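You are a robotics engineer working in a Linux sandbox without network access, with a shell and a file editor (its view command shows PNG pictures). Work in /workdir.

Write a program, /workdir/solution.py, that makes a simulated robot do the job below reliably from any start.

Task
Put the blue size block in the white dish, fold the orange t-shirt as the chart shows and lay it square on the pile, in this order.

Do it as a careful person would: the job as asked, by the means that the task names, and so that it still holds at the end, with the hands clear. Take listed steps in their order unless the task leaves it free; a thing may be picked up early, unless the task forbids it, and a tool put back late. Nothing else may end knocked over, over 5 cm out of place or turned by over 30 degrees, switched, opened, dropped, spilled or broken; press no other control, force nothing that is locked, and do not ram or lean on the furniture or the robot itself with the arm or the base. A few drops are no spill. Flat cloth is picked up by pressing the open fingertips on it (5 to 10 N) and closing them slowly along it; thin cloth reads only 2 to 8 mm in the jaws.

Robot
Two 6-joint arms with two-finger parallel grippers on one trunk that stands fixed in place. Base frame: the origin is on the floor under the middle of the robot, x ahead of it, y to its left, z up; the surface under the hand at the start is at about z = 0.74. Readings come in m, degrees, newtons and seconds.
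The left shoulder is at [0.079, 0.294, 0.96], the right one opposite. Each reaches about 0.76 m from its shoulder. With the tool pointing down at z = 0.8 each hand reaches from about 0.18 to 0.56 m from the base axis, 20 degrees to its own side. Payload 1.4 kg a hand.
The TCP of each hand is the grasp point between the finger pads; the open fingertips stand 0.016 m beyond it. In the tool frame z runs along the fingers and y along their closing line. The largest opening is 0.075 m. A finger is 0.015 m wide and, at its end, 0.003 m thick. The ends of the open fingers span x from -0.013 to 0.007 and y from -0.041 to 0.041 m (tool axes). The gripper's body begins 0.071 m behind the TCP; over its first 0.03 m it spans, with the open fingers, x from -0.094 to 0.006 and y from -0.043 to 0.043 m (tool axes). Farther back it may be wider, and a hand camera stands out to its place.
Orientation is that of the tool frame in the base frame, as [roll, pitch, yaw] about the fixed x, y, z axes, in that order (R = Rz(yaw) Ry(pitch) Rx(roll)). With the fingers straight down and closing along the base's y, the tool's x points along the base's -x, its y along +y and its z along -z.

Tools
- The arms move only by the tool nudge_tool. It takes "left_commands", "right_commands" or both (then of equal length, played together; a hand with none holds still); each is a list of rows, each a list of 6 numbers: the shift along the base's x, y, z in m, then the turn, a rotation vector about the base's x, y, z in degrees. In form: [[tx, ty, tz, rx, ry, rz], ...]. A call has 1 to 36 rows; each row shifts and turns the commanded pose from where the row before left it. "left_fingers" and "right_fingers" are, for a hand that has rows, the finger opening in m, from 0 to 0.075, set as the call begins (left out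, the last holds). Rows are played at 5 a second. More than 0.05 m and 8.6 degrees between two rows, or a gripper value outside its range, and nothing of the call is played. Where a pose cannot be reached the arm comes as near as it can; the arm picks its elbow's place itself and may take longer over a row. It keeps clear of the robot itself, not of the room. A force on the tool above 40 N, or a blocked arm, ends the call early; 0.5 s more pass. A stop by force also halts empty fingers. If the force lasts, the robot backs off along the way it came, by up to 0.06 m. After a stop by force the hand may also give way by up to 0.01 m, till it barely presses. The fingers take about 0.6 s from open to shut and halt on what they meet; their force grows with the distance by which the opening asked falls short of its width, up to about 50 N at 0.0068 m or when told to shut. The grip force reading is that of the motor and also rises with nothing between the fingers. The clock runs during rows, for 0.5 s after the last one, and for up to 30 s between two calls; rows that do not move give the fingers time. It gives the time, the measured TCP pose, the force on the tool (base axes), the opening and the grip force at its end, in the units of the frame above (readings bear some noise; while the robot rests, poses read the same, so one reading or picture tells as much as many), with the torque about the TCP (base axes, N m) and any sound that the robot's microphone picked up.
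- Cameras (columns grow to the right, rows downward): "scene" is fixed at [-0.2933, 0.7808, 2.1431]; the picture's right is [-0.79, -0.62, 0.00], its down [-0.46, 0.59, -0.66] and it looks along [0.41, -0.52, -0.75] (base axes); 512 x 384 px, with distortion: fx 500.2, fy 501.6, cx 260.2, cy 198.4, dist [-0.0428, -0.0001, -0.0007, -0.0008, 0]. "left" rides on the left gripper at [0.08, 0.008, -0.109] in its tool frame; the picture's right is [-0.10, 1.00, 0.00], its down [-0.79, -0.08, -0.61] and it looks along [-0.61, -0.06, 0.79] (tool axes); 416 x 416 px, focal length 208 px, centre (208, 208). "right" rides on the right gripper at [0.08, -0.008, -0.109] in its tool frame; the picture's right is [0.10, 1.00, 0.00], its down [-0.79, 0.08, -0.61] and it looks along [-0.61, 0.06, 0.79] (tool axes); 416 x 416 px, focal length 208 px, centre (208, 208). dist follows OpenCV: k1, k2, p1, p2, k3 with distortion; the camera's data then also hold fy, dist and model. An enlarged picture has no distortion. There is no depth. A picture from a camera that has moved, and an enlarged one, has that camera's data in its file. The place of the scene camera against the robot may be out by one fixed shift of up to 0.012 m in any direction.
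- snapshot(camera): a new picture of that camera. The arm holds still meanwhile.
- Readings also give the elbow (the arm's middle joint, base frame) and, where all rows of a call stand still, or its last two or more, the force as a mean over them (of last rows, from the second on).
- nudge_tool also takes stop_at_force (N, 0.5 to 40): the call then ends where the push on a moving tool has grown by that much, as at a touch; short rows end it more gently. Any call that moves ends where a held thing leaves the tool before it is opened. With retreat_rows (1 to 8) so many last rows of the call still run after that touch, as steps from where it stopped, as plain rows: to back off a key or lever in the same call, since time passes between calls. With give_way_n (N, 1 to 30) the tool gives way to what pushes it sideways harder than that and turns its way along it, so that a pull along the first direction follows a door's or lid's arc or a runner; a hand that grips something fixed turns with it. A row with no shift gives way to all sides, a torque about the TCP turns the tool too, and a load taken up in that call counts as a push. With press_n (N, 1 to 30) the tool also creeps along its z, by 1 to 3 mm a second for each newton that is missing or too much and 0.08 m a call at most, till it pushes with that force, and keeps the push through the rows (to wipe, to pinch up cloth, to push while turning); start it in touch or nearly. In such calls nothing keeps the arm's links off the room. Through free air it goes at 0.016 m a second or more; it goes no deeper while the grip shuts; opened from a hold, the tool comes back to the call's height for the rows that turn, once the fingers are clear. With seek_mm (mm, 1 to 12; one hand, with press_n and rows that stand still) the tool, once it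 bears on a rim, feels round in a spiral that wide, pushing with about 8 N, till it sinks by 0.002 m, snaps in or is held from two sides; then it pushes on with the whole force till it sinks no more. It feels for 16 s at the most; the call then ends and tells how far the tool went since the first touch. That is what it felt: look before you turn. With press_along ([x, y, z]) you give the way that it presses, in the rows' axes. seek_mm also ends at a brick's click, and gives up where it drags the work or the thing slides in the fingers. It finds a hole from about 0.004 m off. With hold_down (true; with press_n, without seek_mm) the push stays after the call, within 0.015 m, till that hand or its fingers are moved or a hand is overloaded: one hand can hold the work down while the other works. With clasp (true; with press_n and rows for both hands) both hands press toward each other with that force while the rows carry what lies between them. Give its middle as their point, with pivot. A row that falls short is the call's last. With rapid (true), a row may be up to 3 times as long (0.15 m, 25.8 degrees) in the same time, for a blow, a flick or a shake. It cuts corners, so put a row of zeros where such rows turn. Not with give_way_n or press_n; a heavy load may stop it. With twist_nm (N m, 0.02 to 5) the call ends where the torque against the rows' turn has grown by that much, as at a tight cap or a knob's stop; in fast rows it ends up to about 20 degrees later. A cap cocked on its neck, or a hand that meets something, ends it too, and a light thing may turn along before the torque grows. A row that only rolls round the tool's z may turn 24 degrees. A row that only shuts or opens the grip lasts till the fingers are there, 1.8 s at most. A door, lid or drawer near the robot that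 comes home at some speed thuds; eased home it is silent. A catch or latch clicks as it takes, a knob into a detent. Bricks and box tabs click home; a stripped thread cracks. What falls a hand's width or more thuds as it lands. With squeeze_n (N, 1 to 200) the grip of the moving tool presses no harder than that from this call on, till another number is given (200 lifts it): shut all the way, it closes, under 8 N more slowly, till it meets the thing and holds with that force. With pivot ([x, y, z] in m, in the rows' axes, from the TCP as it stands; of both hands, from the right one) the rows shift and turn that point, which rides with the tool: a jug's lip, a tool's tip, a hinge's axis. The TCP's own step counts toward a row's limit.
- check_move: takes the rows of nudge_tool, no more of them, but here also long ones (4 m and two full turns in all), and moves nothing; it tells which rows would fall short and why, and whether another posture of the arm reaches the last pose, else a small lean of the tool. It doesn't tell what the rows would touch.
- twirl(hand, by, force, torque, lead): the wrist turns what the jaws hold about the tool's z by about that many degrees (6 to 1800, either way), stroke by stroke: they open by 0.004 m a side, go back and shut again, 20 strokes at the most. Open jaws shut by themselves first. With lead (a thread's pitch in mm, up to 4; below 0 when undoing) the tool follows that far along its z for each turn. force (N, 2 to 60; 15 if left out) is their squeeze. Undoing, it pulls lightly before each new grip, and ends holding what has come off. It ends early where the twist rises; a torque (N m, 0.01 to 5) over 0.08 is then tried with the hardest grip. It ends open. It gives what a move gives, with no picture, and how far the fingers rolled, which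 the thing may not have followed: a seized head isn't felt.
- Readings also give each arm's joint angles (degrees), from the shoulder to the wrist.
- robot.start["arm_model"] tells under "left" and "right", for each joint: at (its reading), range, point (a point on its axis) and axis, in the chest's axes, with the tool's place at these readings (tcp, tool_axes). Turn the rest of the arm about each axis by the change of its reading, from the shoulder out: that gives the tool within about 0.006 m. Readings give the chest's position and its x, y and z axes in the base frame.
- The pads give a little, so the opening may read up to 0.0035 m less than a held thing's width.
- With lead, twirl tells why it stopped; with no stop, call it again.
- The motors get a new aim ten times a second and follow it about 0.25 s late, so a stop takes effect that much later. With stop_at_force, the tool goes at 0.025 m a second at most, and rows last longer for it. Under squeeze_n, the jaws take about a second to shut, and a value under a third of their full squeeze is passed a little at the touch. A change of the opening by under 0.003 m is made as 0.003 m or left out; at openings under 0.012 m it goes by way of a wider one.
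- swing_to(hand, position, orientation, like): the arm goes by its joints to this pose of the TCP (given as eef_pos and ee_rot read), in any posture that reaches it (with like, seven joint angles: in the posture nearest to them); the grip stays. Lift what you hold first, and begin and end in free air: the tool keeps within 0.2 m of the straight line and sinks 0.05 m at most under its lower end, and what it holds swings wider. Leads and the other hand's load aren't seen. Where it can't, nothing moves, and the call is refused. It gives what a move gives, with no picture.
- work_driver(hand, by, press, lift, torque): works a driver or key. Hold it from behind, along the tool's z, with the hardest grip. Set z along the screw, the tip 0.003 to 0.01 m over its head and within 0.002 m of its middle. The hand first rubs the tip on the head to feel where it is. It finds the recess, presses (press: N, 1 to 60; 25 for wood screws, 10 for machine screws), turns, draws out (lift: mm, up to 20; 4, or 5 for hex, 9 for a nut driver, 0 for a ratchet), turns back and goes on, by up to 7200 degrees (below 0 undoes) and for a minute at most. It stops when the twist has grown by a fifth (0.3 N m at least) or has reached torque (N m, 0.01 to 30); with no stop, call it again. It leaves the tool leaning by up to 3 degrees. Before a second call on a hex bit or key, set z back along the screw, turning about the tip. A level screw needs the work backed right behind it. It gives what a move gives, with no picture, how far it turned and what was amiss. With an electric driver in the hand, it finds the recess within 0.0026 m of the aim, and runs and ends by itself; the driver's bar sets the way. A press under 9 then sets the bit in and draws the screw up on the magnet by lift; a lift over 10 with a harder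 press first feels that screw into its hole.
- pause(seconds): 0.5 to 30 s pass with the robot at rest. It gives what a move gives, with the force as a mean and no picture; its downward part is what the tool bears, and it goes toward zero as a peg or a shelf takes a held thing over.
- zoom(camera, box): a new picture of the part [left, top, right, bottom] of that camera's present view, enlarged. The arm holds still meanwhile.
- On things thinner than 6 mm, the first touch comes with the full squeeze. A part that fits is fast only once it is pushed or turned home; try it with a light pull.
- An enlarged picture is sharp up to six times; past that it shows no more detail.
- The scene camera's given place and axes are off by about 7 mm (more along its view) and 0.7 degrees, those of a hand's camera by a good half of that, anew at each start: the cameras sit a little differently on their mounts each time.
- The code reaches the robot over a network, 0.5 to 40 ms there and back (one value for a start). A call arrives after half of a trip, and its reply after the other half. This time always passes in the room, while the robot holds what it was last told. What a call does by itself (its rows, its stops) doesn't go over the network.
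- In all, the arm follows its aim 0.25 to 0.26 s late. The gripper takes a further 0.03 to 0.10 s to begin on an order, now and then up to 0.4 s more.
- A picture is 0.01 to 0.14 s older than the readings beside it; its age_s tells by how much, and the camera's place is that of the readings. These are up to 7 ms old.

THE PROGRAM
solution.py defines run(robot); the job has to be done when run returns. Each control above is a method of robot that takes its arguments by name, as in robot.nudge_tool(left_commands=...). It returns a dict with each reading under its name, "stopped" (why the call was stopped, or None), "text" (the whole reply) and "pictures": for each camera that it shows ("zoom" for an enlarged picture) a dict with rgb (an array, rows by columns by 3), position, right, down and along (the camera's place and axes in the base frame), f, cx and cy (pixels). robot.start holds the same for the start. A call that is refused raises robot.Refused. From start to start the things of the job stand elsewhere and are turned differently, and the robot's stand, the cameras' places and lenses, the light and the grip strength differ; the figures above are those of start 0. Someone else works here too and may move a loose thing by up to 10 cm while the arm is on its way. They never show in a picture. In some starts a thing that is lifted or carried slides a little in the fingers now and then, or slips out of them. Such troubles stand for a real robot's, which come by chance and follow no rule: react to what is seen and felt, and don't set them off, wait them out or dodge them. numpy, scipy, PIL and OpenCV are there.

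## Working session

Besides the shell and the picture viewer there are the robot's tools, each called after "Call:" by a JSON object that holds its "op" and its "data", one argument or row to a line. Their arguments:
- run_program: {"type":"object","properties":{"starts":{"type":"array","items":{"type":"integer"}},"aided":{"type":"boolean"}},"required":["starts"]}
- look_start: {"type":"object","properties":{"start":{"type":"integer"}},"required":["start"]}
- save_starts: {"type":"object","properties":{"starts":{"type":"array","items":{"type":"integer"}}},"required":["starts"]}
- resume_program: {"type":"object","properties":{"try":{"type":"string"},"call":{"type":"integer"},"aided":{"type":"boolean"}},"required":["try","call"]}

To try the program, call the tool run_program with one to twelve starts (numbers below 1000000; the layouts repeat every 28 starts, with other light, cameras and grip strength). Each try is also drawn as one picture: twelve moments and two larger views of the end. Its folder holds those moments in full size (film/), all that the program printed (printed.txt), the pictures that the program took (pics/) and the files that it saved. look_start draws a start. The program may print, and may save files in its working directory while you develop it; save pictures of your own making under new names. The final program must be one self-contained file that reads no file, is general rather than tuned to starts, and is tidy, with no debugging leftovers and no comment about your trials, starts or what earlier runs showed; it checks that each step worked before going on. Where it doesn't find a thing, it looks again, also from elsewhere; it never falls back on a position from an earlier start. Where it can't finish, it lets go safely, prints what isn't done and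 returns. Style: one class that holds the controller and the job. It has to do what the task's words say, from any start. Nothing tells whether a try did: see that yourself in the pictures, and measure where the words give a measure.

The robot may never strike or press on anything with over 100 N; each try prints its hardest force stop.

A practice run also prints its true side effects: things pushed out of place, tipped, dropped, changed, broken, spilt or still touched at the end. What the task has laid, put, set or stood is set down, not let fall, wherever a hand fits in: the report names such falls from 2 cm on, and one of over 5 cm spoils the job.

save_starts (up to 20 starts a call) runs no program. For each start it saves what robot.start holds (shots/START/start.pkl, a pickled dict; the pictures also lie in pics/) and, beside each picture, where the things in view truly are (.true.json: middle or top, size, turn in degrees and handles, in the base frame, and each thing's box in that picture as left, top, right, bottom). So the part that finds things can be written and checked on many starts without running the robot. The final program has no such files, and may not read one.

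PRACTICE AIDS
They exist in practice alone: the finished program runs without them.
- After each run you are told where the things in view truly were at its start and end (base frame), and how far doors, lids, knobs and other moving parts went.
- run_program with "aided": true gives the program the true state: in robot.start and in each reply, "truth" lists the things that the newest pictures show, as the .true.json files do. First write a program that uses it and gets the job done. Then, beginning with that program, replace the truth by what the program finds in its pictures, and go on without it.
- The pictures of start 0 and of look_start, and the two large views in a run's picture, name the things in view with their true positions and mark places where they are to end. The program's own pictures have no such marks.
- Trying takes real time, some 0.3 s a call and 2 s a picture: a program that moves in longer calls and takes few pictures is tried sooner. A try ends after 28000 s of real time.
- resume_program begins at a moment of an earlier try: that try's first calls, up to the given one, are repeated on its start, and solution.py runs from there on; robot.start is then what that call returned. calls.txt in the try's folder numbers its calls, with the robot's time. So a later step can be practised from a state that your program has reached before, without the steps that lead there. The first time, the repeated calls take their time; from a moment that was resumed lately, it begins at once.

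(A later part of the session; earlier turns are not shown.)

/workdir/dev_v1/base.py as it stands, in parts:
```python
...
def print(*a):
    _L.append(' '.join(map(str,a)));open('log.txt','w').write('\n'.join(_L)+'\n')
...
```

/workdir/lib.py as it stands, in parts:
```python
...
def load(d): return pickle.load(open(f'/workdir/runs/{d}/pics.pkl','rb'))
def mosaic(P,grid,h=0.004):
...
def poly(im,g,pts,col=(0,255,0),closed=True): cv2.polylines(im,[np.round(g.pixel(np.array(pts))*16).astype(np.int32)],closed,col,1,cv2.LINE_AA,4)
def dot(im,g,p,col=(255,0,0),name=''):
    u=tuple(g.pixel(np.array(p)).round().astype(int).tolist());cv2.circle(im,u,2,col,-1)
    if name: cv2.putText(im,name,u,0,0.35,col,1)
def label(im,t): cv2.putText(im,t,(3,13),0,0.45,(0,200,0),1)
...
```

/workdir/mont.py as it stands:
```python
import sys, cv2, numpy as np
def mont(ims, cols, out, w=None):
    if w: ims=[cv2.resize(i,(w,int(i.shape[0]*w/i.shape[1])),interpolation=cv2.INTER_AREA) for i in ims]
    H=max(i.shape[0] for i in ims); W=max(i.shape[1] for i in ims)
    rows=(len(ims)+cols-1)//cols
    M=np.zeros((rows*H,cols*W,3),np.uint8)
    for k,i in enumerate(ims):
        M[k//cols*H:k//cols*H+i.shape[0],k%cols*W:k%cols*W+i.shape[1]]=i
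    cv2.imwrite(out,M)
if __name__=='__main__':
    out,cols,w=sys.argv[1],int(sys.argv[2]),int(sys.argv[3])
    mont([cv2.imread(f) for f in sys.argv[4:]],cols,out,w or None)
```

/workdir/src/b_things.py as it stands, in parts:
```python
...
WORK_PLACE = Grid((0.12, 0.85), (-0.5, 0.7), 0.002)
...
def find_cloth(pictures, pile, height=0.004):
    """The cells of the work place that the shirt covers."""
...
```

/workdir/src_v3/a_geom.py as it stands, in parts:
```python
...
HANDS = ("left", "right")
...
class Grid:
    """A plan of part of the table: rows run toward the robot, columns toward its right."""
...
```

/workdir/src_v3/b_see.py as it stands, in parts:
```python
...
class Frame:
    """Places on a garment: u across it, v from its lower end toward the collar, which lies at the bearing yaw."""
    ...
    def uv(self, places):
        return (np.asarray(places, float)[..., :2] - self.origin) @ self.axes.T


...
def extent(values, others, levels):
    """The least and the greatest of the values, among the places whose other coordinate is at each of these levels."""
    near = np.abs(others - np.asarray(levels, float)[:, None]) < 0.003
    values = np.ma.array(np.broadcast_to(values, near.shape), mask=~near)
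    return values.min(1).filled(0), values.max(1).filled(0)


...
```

View /workdir/v/a.png

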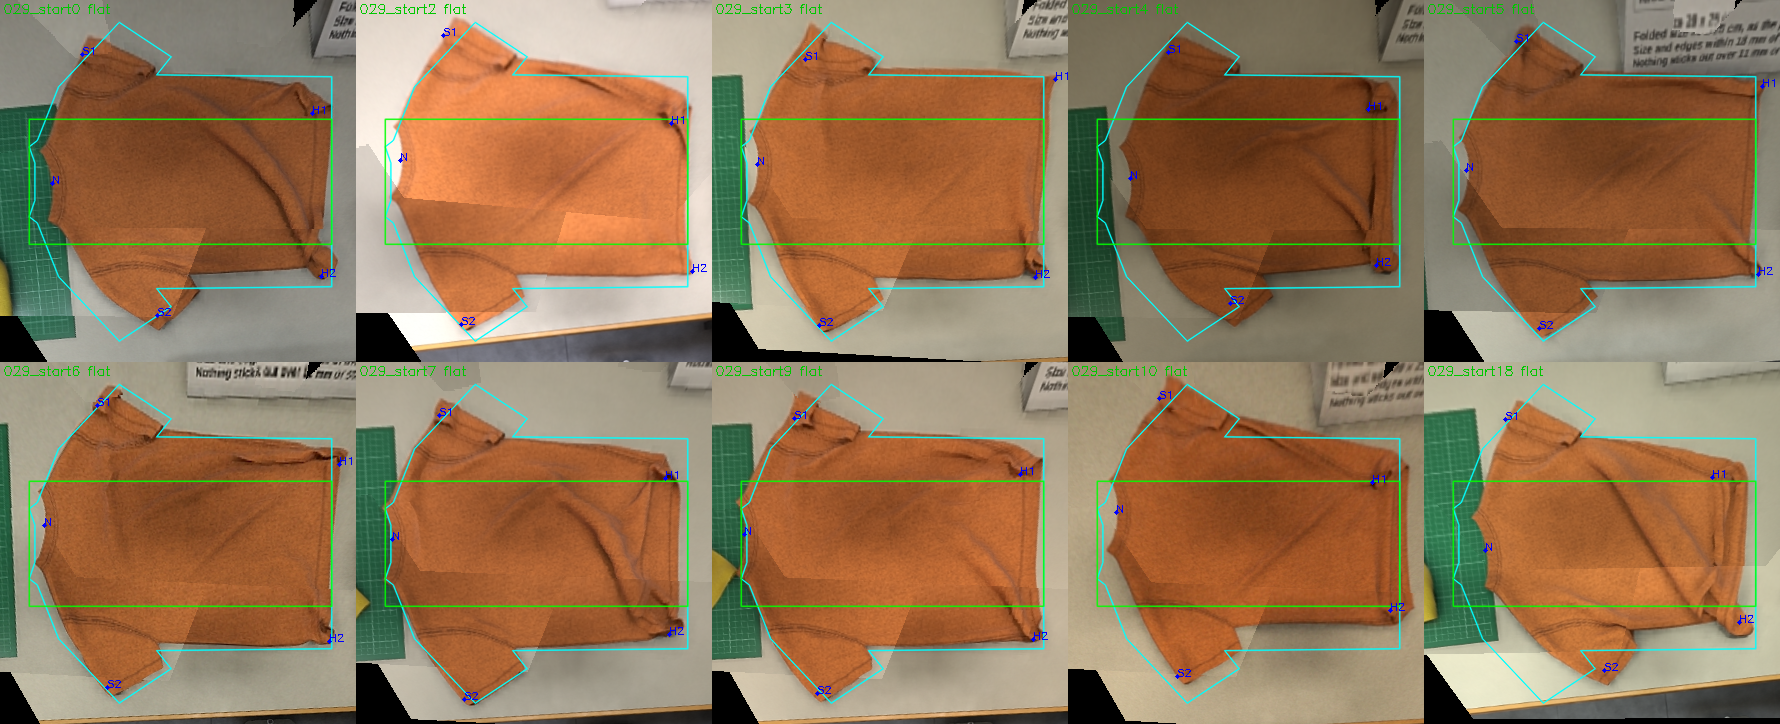

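```bash
cd /workdir && python3 - <<'EOF'
from lib import *
ims=[]
for s in (0,2,3,4,5,6,7,9,10,18):
    A=load(f'029_start{s}');ST=pickle.load(open(f'runs/029_start{s}/states.pkl','rb'))
    P=[p for p in A if p['tag']=='laid'][:1];c=ST[P[0]['call']]['state']['aim']['right'][0]
    g=Grid((c[0]-.2,c[0]+.45),(c[1]-.03,c[1]+.52),0.0016);im=mosaic(P,g,0.005)
    t=P[-1]['truth'].get('orange t-shirt')
    for n,q in zip(['H1','H2','S2','S1','N'],t['own_corners']+[t['neck']]): dot(im,g,q,name=n)
    dot(im,g,c,name='R')
    C=np.array(t['own_corners']+[t['neck']]);print(s,((C-c)[:,:2]*1000).round().astype(int).tolist(),C[1,2], c)
    label(im,f'{s}');ims.append(im)
mont(ims,5,'v/a.png')
EOF
python3 t7.py v/b.png 0.0016 5 029_start{0,2,3,4,5,6,7,9,10,18}:one 029_start{0,2,3,4,5,6,7,9,10,18}:strip
```

```text
0 [[-4, 308], [-6, -5], [-77, 257], [357, 404], [134, 429]] 0.762 [0.34  0.145 0.76 ]
2 [[-6, 311], [-10, -9], [-117, 341], [353, 407], [141, 459]] 0.77 [0.395 0.064 0.76 ]
3 [[-8, 303], [-4, -4], [-108, 325], [350, 403], [146, 448]] 0.768 [0.341 0.13  0.76 ]
4 [[-15, 317], [15, 6], [-50, 223], [350, 392], [129, 410]] 0.752 [0.34  0.055 0.76 ]
5 [[-10, 316], [-9, -12], [-104, 312], [365, 395], [141, 450]] 0.776 [0.34  0.074 0.76 ]
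6 [[-13, 310], [-17, -4], [-109, 317], [353, 396], [135, 452]] 0.765 [0.369 0.103 0.76 ]
7 [[3, 311], [-6, -2], [-110, 315], [351, 394], [139, 451]] 0.769 [0.37  0.055 0.76 ]
9 [[-1, 327], [-1, 4], [-104, 334], [357, 408], [145, 460]] 0.767 [0.369 0.055 0.76 ]
10 [[21, 307], [-6, -6], [-108, 338], [347, 393], [151, 455]] 0.77 [0.341 0.055 0.76 ]
18 [[-8, 319], [12, 7], [-70, 230], [363, 398], [129, 416]] 0.759 [0.395 0.149 0.76 ]
```

View /workdir/v/a.png

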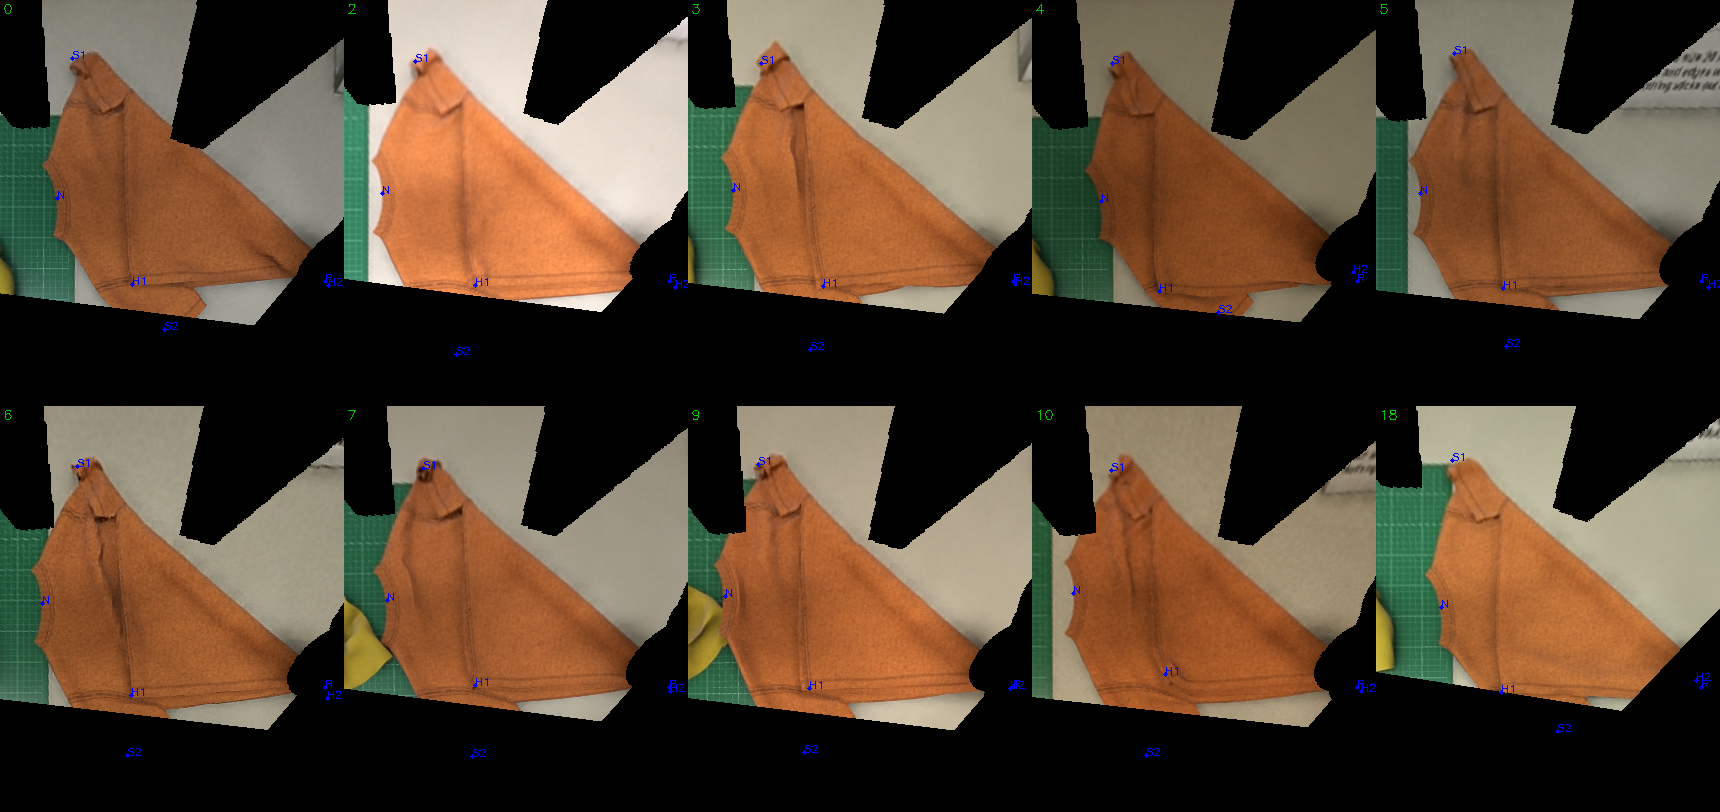

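View /workdir/v/b.png

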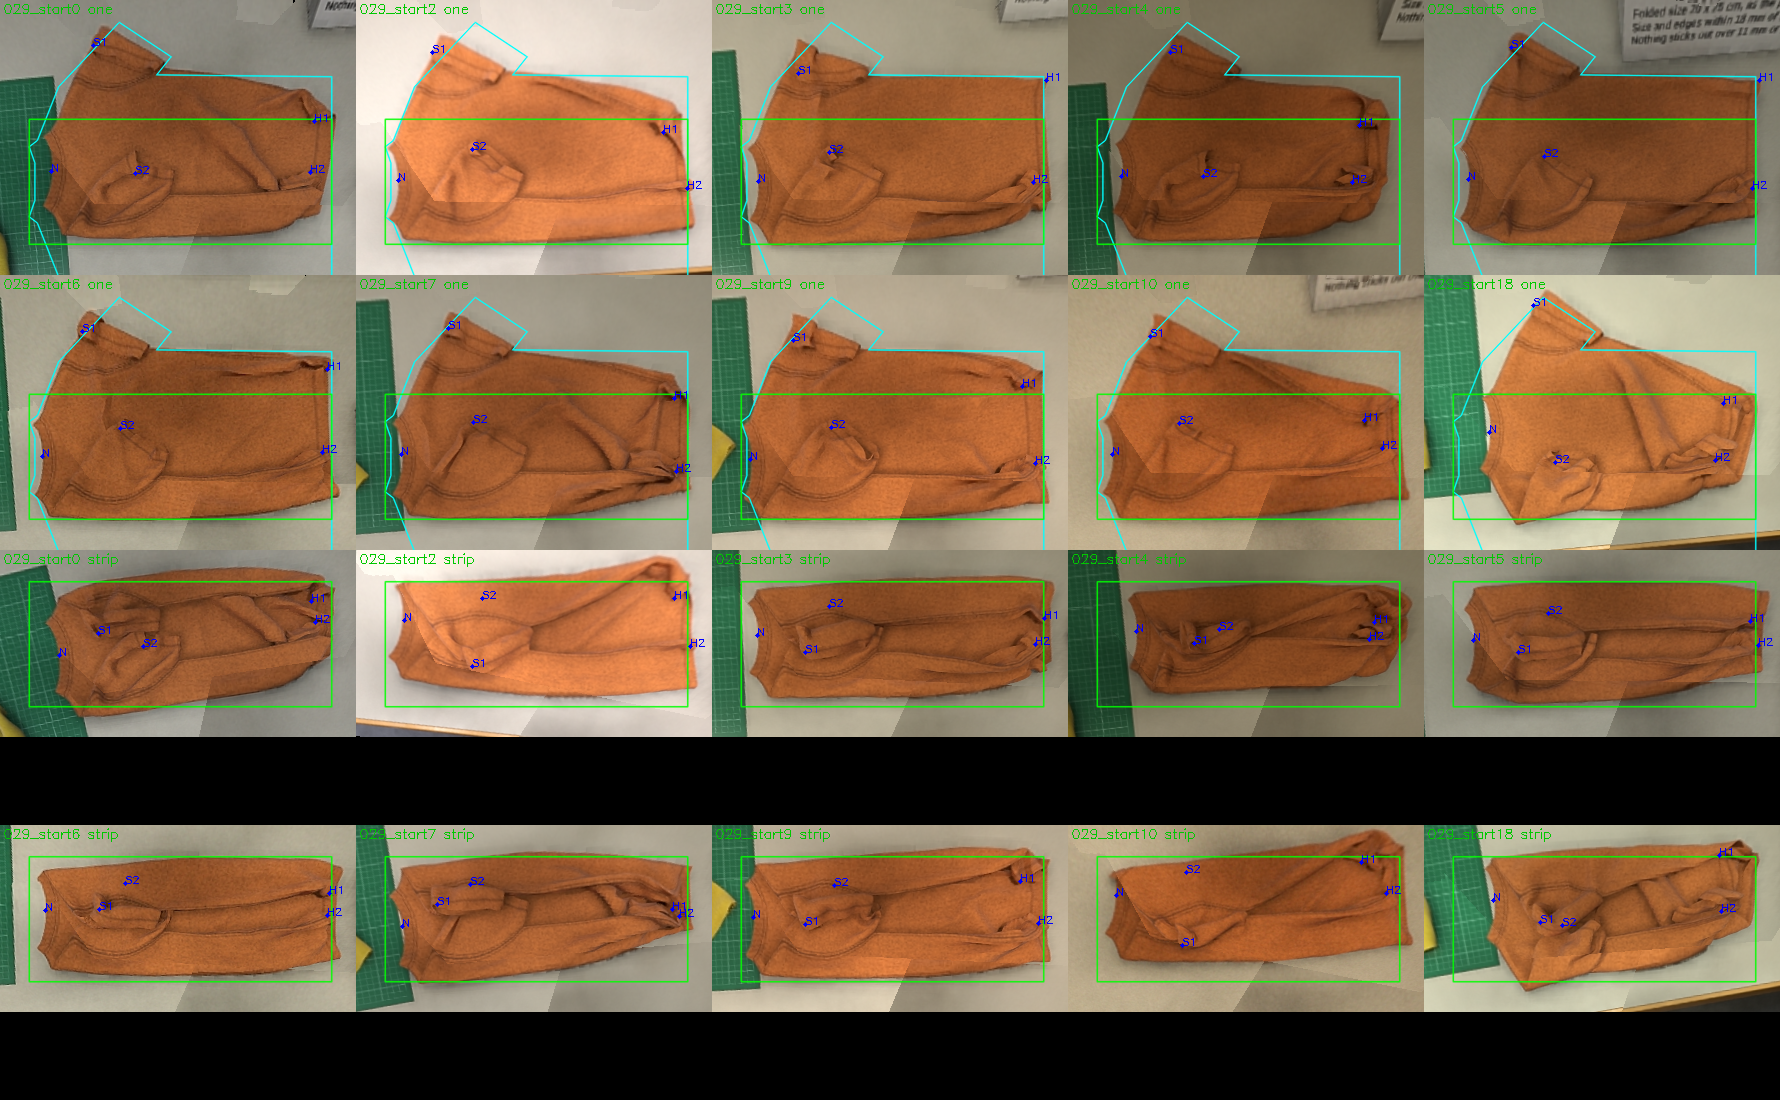

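```bash
cd /workdir && python3 - <<'EOF'
from lib import *
ims=[]
for s in (0,2,3,4,5,6,7,8,9,10,18):
    A=load(f'029_start{s}');ST=pickle.load(open(f'runs/029_start{s}/states.pkl','rb'))
    P=[p for p in A if p['tag']=='tip'][:2]
    c=[n for n in sorted(ST) if n>P[-1]['call'] and ST[n]['state']['opening']['right']==0][0]
    pl,R=ST[c]['state']['aim']['right']
    g=Grid((pl[0]-.1,pl[0]+.1),(pl[1]-.03,pl[1]+.17),0.0007);im=mosaic(P,g,0.005)
    for sg in(1,-1):
        f=pl+sg*R[:,1]*.024;poly(im,g,[f+R[:,0]*.0075,f-R[:,0]*.0075],(0,255,255),False)
    t=P[-1]['truth'].get('orange t-shirt')
    for n,q in zip(['H1','H2','S2','S1','N'],t['own_corners']+[t['neck']]): dot(im,g,q,name=n)
    C=np.array(t['own_corners']+[t['neck']]);print(s,((C-pl)*1000).round().astype(int).tolist())
    label(im,f'{s}');ims.append(im)
mont(ims,6,'v/a.png')
EOF
```

```text
0 [[16, 233, 4], [6, -15, 4], [95, 123, 3], [41, 466, 175], [78, 370, 4]]
2 [[67, 196, 10], [1, -17, 14], [56, 127, 5], [24, 471, 184], [21, 347, 6]]
3 [[8, 244, 5], [-5, -8, 5], [58, 122, 4], [24, 465, 182], [75, 361, 6]]
4 [[38, 194, 5], [17, 8, 5], [136, 102, 4], [52, 443, 185], [90, 339, 5]]
5 [[56, 203, 9], [-4, -14, 14], [97, 141, 4], [30, 465, 184], [69, 379, 5]]
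6 [[58, 270, 6], [-4, -9, 10], [101, 121, 6], [49, 464, 187], [35, 318, 13]]
7 [[-16, 290, 7], [-5, -9, 8], [12, 114, 6], [-8, 476, 188], [-9, 367, 7]]
8 [[106, 195, 22], [-6, -12, 6], [104, 141, 5], [68, 465, 187], [115, 312, 6]]
9 [[53, 174, 33], [-9, -5, 8], [84, 156, 7], [40, 452, 181], [65, 270, 32]]
10 [[47, 272, 9], [-7, -8, 13], [62, 99, 8], [27, 462, 191], [74, 310, 12]]
18 [[41, 270, 0], [19, 2, 1], [104, 82, 0], [46, 441, 173], [44, 279, 29]]
```

View /workdir/v/a.png

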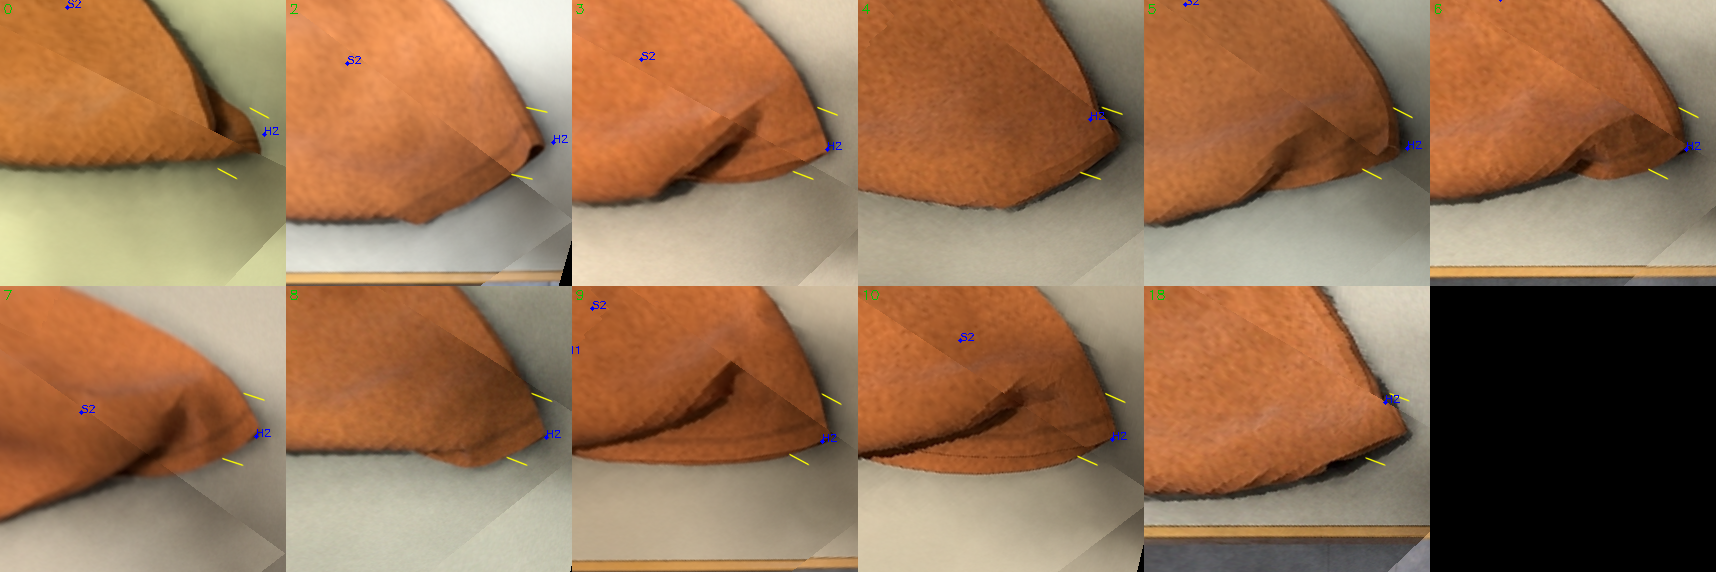

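```bash
cd /workdir
python3 t8.py v/a.png 0.0007 6 029_start{3,6,7,9,10,5}:stripR:right:0.09:0.008; python3 t7.py v/b.png 0.0012 5 029_start{0,2,3,4,5,6,7,9,10,18}:packet
```

```text
(no output)
```

View /workdir/v/a.png

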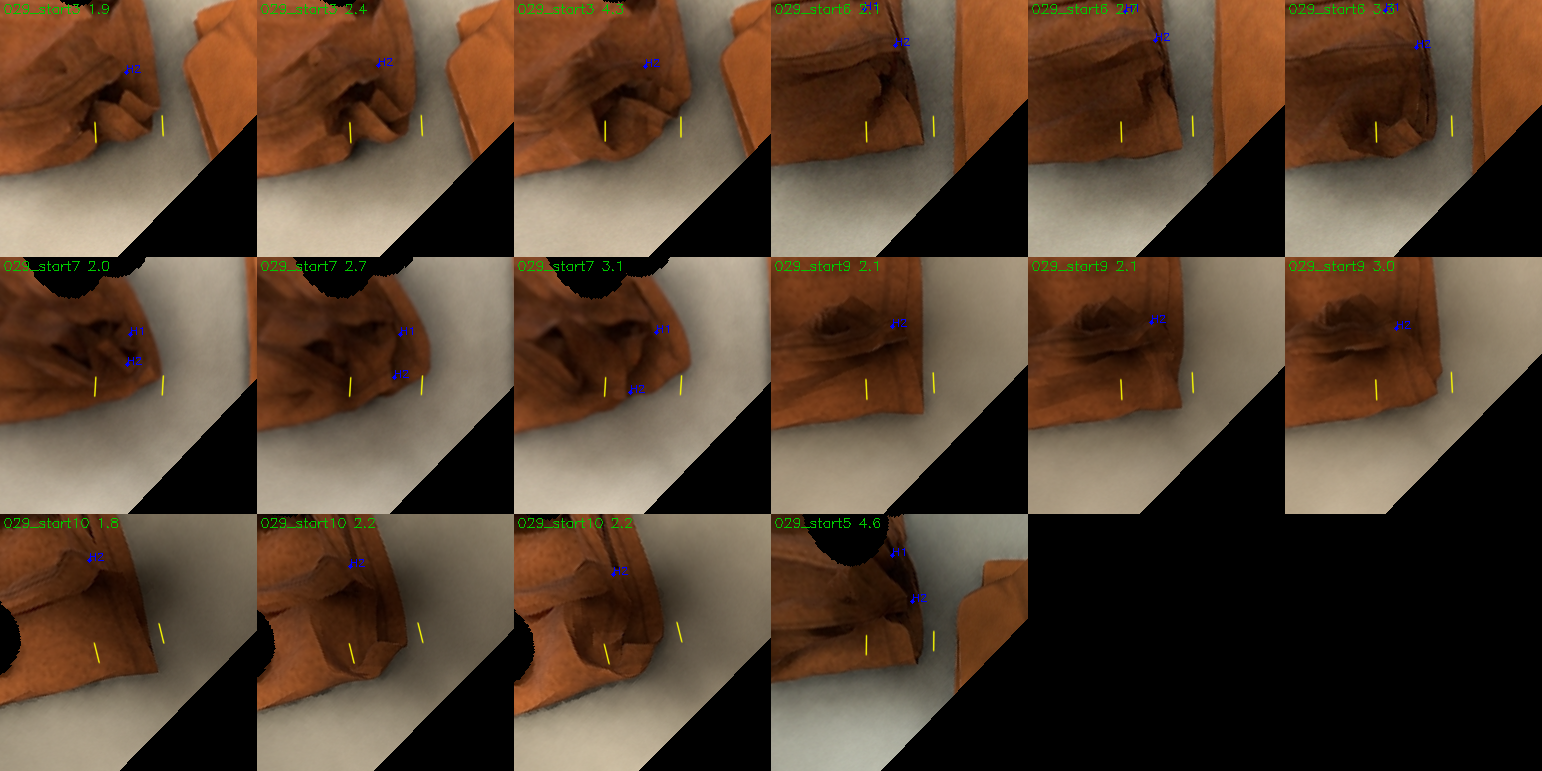

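View /workdir/v/b.png

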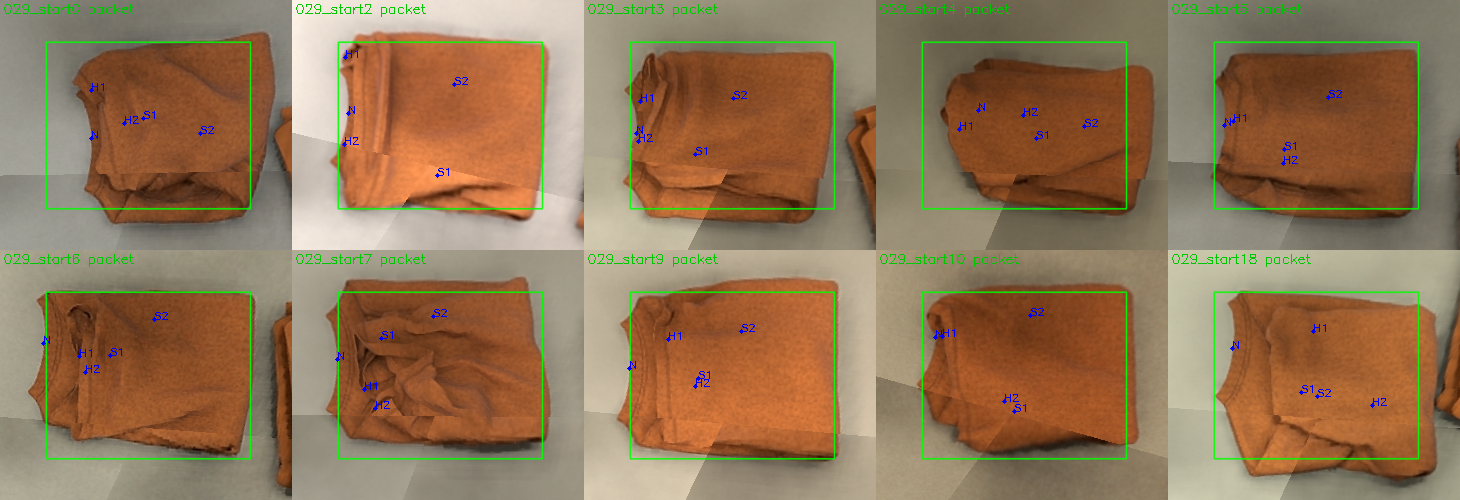

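```bash
cd /workdir && cat > m1.py <<'EOF'
"""m1.py run starts: edges of one/strip in the frame used for the fold"""
from lib import *
r=sys.argv[1];lv=[0.02,0.08,0.16,0.24,0.32,0.38,0.42]
def groups(P):
    G=[]
    for p in P:
        if G and p['call']-G[-1][-1]['call']<=3 and len(G[-1])<3: G[-1].append(p)
        else: G.append([p])
    return G
mm=lambda a:(np.array(a)*1000).round().astype(int).tolist()
for s in sys.argv[2:]:
    d=f'{r}_start{s}';A=load(d);ST=pickle.load(open(f'runs/{d}/states.pkl','rb'))
    L=[l.strip() for l in open(f'runs/{d}/log.txt') if l.startswith(('TIPS','LANDS'))]
    import re
    num=lambda l:mm([float(x) for x in re.findall(r'-?\d+\.\d*',l)][-4:])
    print('==',s,'near tips',num(L[0]),'lands',num(L[1]),'far tips',num(L[2]),'lands',num(L[3]))
    G=groups([p for p in A if p['tag']=='strip' and p['hand'] in HANDS]);P=G[0];c=min(n for n in ST if n>=P[-1]['call']);st=ST[c]['state']
    F=Frame(*st['shirt'][1:]);pile=Frame(*st['pile'][1:])
    for tag in ('one','strip'):
        G=groups([p for p in A if p['tag']==tag and p['hand'] in HANDS]);P=G[-1] if tag=='one' else G[0]
        u,v=F.uv(WORK_PLACE.places[find_cloth(P,pile,0.006)]).T;lo,hi=extent(u,v,lv)
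        print('  ',tag,mm(lo),mm(hi) if tag=='strip' else '','N',mm(F.uv(P[-1]['truth']['orange t-shirt']['neck'])),'v',mm([v.min(),v.max()]))
EOF
python3 m1.py 029 2 3 5 6 7 9 10
```

```text
== 2 near tips [-164, -5, -257, 354] lands [-24, 9, 29, 346] far tips [92, 7, 260, 345] lands [128, 32, 2, 338]
   one [-112, -109, -103, -94, -81, -71, -60]  N [45, 456] v [-6, 480]
   strip [-73, -79, -83, -82, -75, -69, -60] [132, 132, 117, 106, 102, 99, 97] N [38, 454] v [-13, 475]
== 3 near tips [-156, 0, -256, 350] lands [-32, 14, 28, 342] far tips [158, -1, 235, 385] lands [62, 24, 27, 378]
   one [-50, -75, -86, -92, -90, -91, -89]  N [13, 462] v [-4, 476]
   strip [-46, -71, -80, -84, -84, -85, -87] [105, 108, 106, 104, 98, 92, 90] N [14, 458] v [-15, 469]
== 5 near tips [-158, -1, -259, 344] lands [-30, 13, 31, 336] far tips [161, -3, 237, 380] lands [59, 22, 25, 373]
   one [-58, -69, -91, -99, -101, -102, -91]  N [1, 460] v [-6, 469]
   strip [-48, -62, -83, -91, -93, -94, -81] [89, 96, 98, 100, 97, 95, 91] N [6, 452] v [-20, 464]
== 6 near tips [-151, -4, -257, 344] lands [-37, 10, 29, 336] far tips [152, -4, 241, 376] lands [68, 21, 21, 369]
   one [-75, -88, -95, -96, -95, -92, -87]  N [12, 461] v [-11, 472]
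   strip [-69, -84, -89, -90, -89, -88, -83] [93, 95, 98, 96, 89, 83, 81] N [14, 458] v [-15, 469]
== 7 near tips [-153, 4, -256, 353] lands [-35, 18, 28, 345] far tips [162, 39, 223, 399] lands [58, 64, 39, 392]
   one [-28, -47, -73, -89, -99, -105, -104]  N [-10, 455] v [-8, 469]
   strip [-22, -45, -71, -85, -94, -102, -102] [87, 97, 104, 107, 99, 91, 86] N [-11, 456] v [-5, 472]
== 9 near tips [-157, -7, -259, 348] lands [-31, 7, 31, 340] far tips [134, 3, 231, 388] lands [86, 28, 31, 381]
   one [-78, -86, -94, -96, -96, -97, -95]  N [2, 468] v [-5, 476]
   strip [-67, -80, -90, -94, -94, -93, -91] [107, 112, 110, 106, 98, 93, 87] N [3, 465] v [-9, 474]
== 10 near tips [-167, 14, -260, 359] lands [-21, 28, 32, 351] far tips [84, 14, 261, 348] lands [136, 39, 1, 341]
   one [-96, -92, -90, -84, -74, -65, -59]  N [54, 458] v [-8, 479]
   strip [-44, -52, -62, -68, -68, -68, -66] [135, 133, 117, 105, 94, 88, 84] N [39, 454] v [-19, 467]
```

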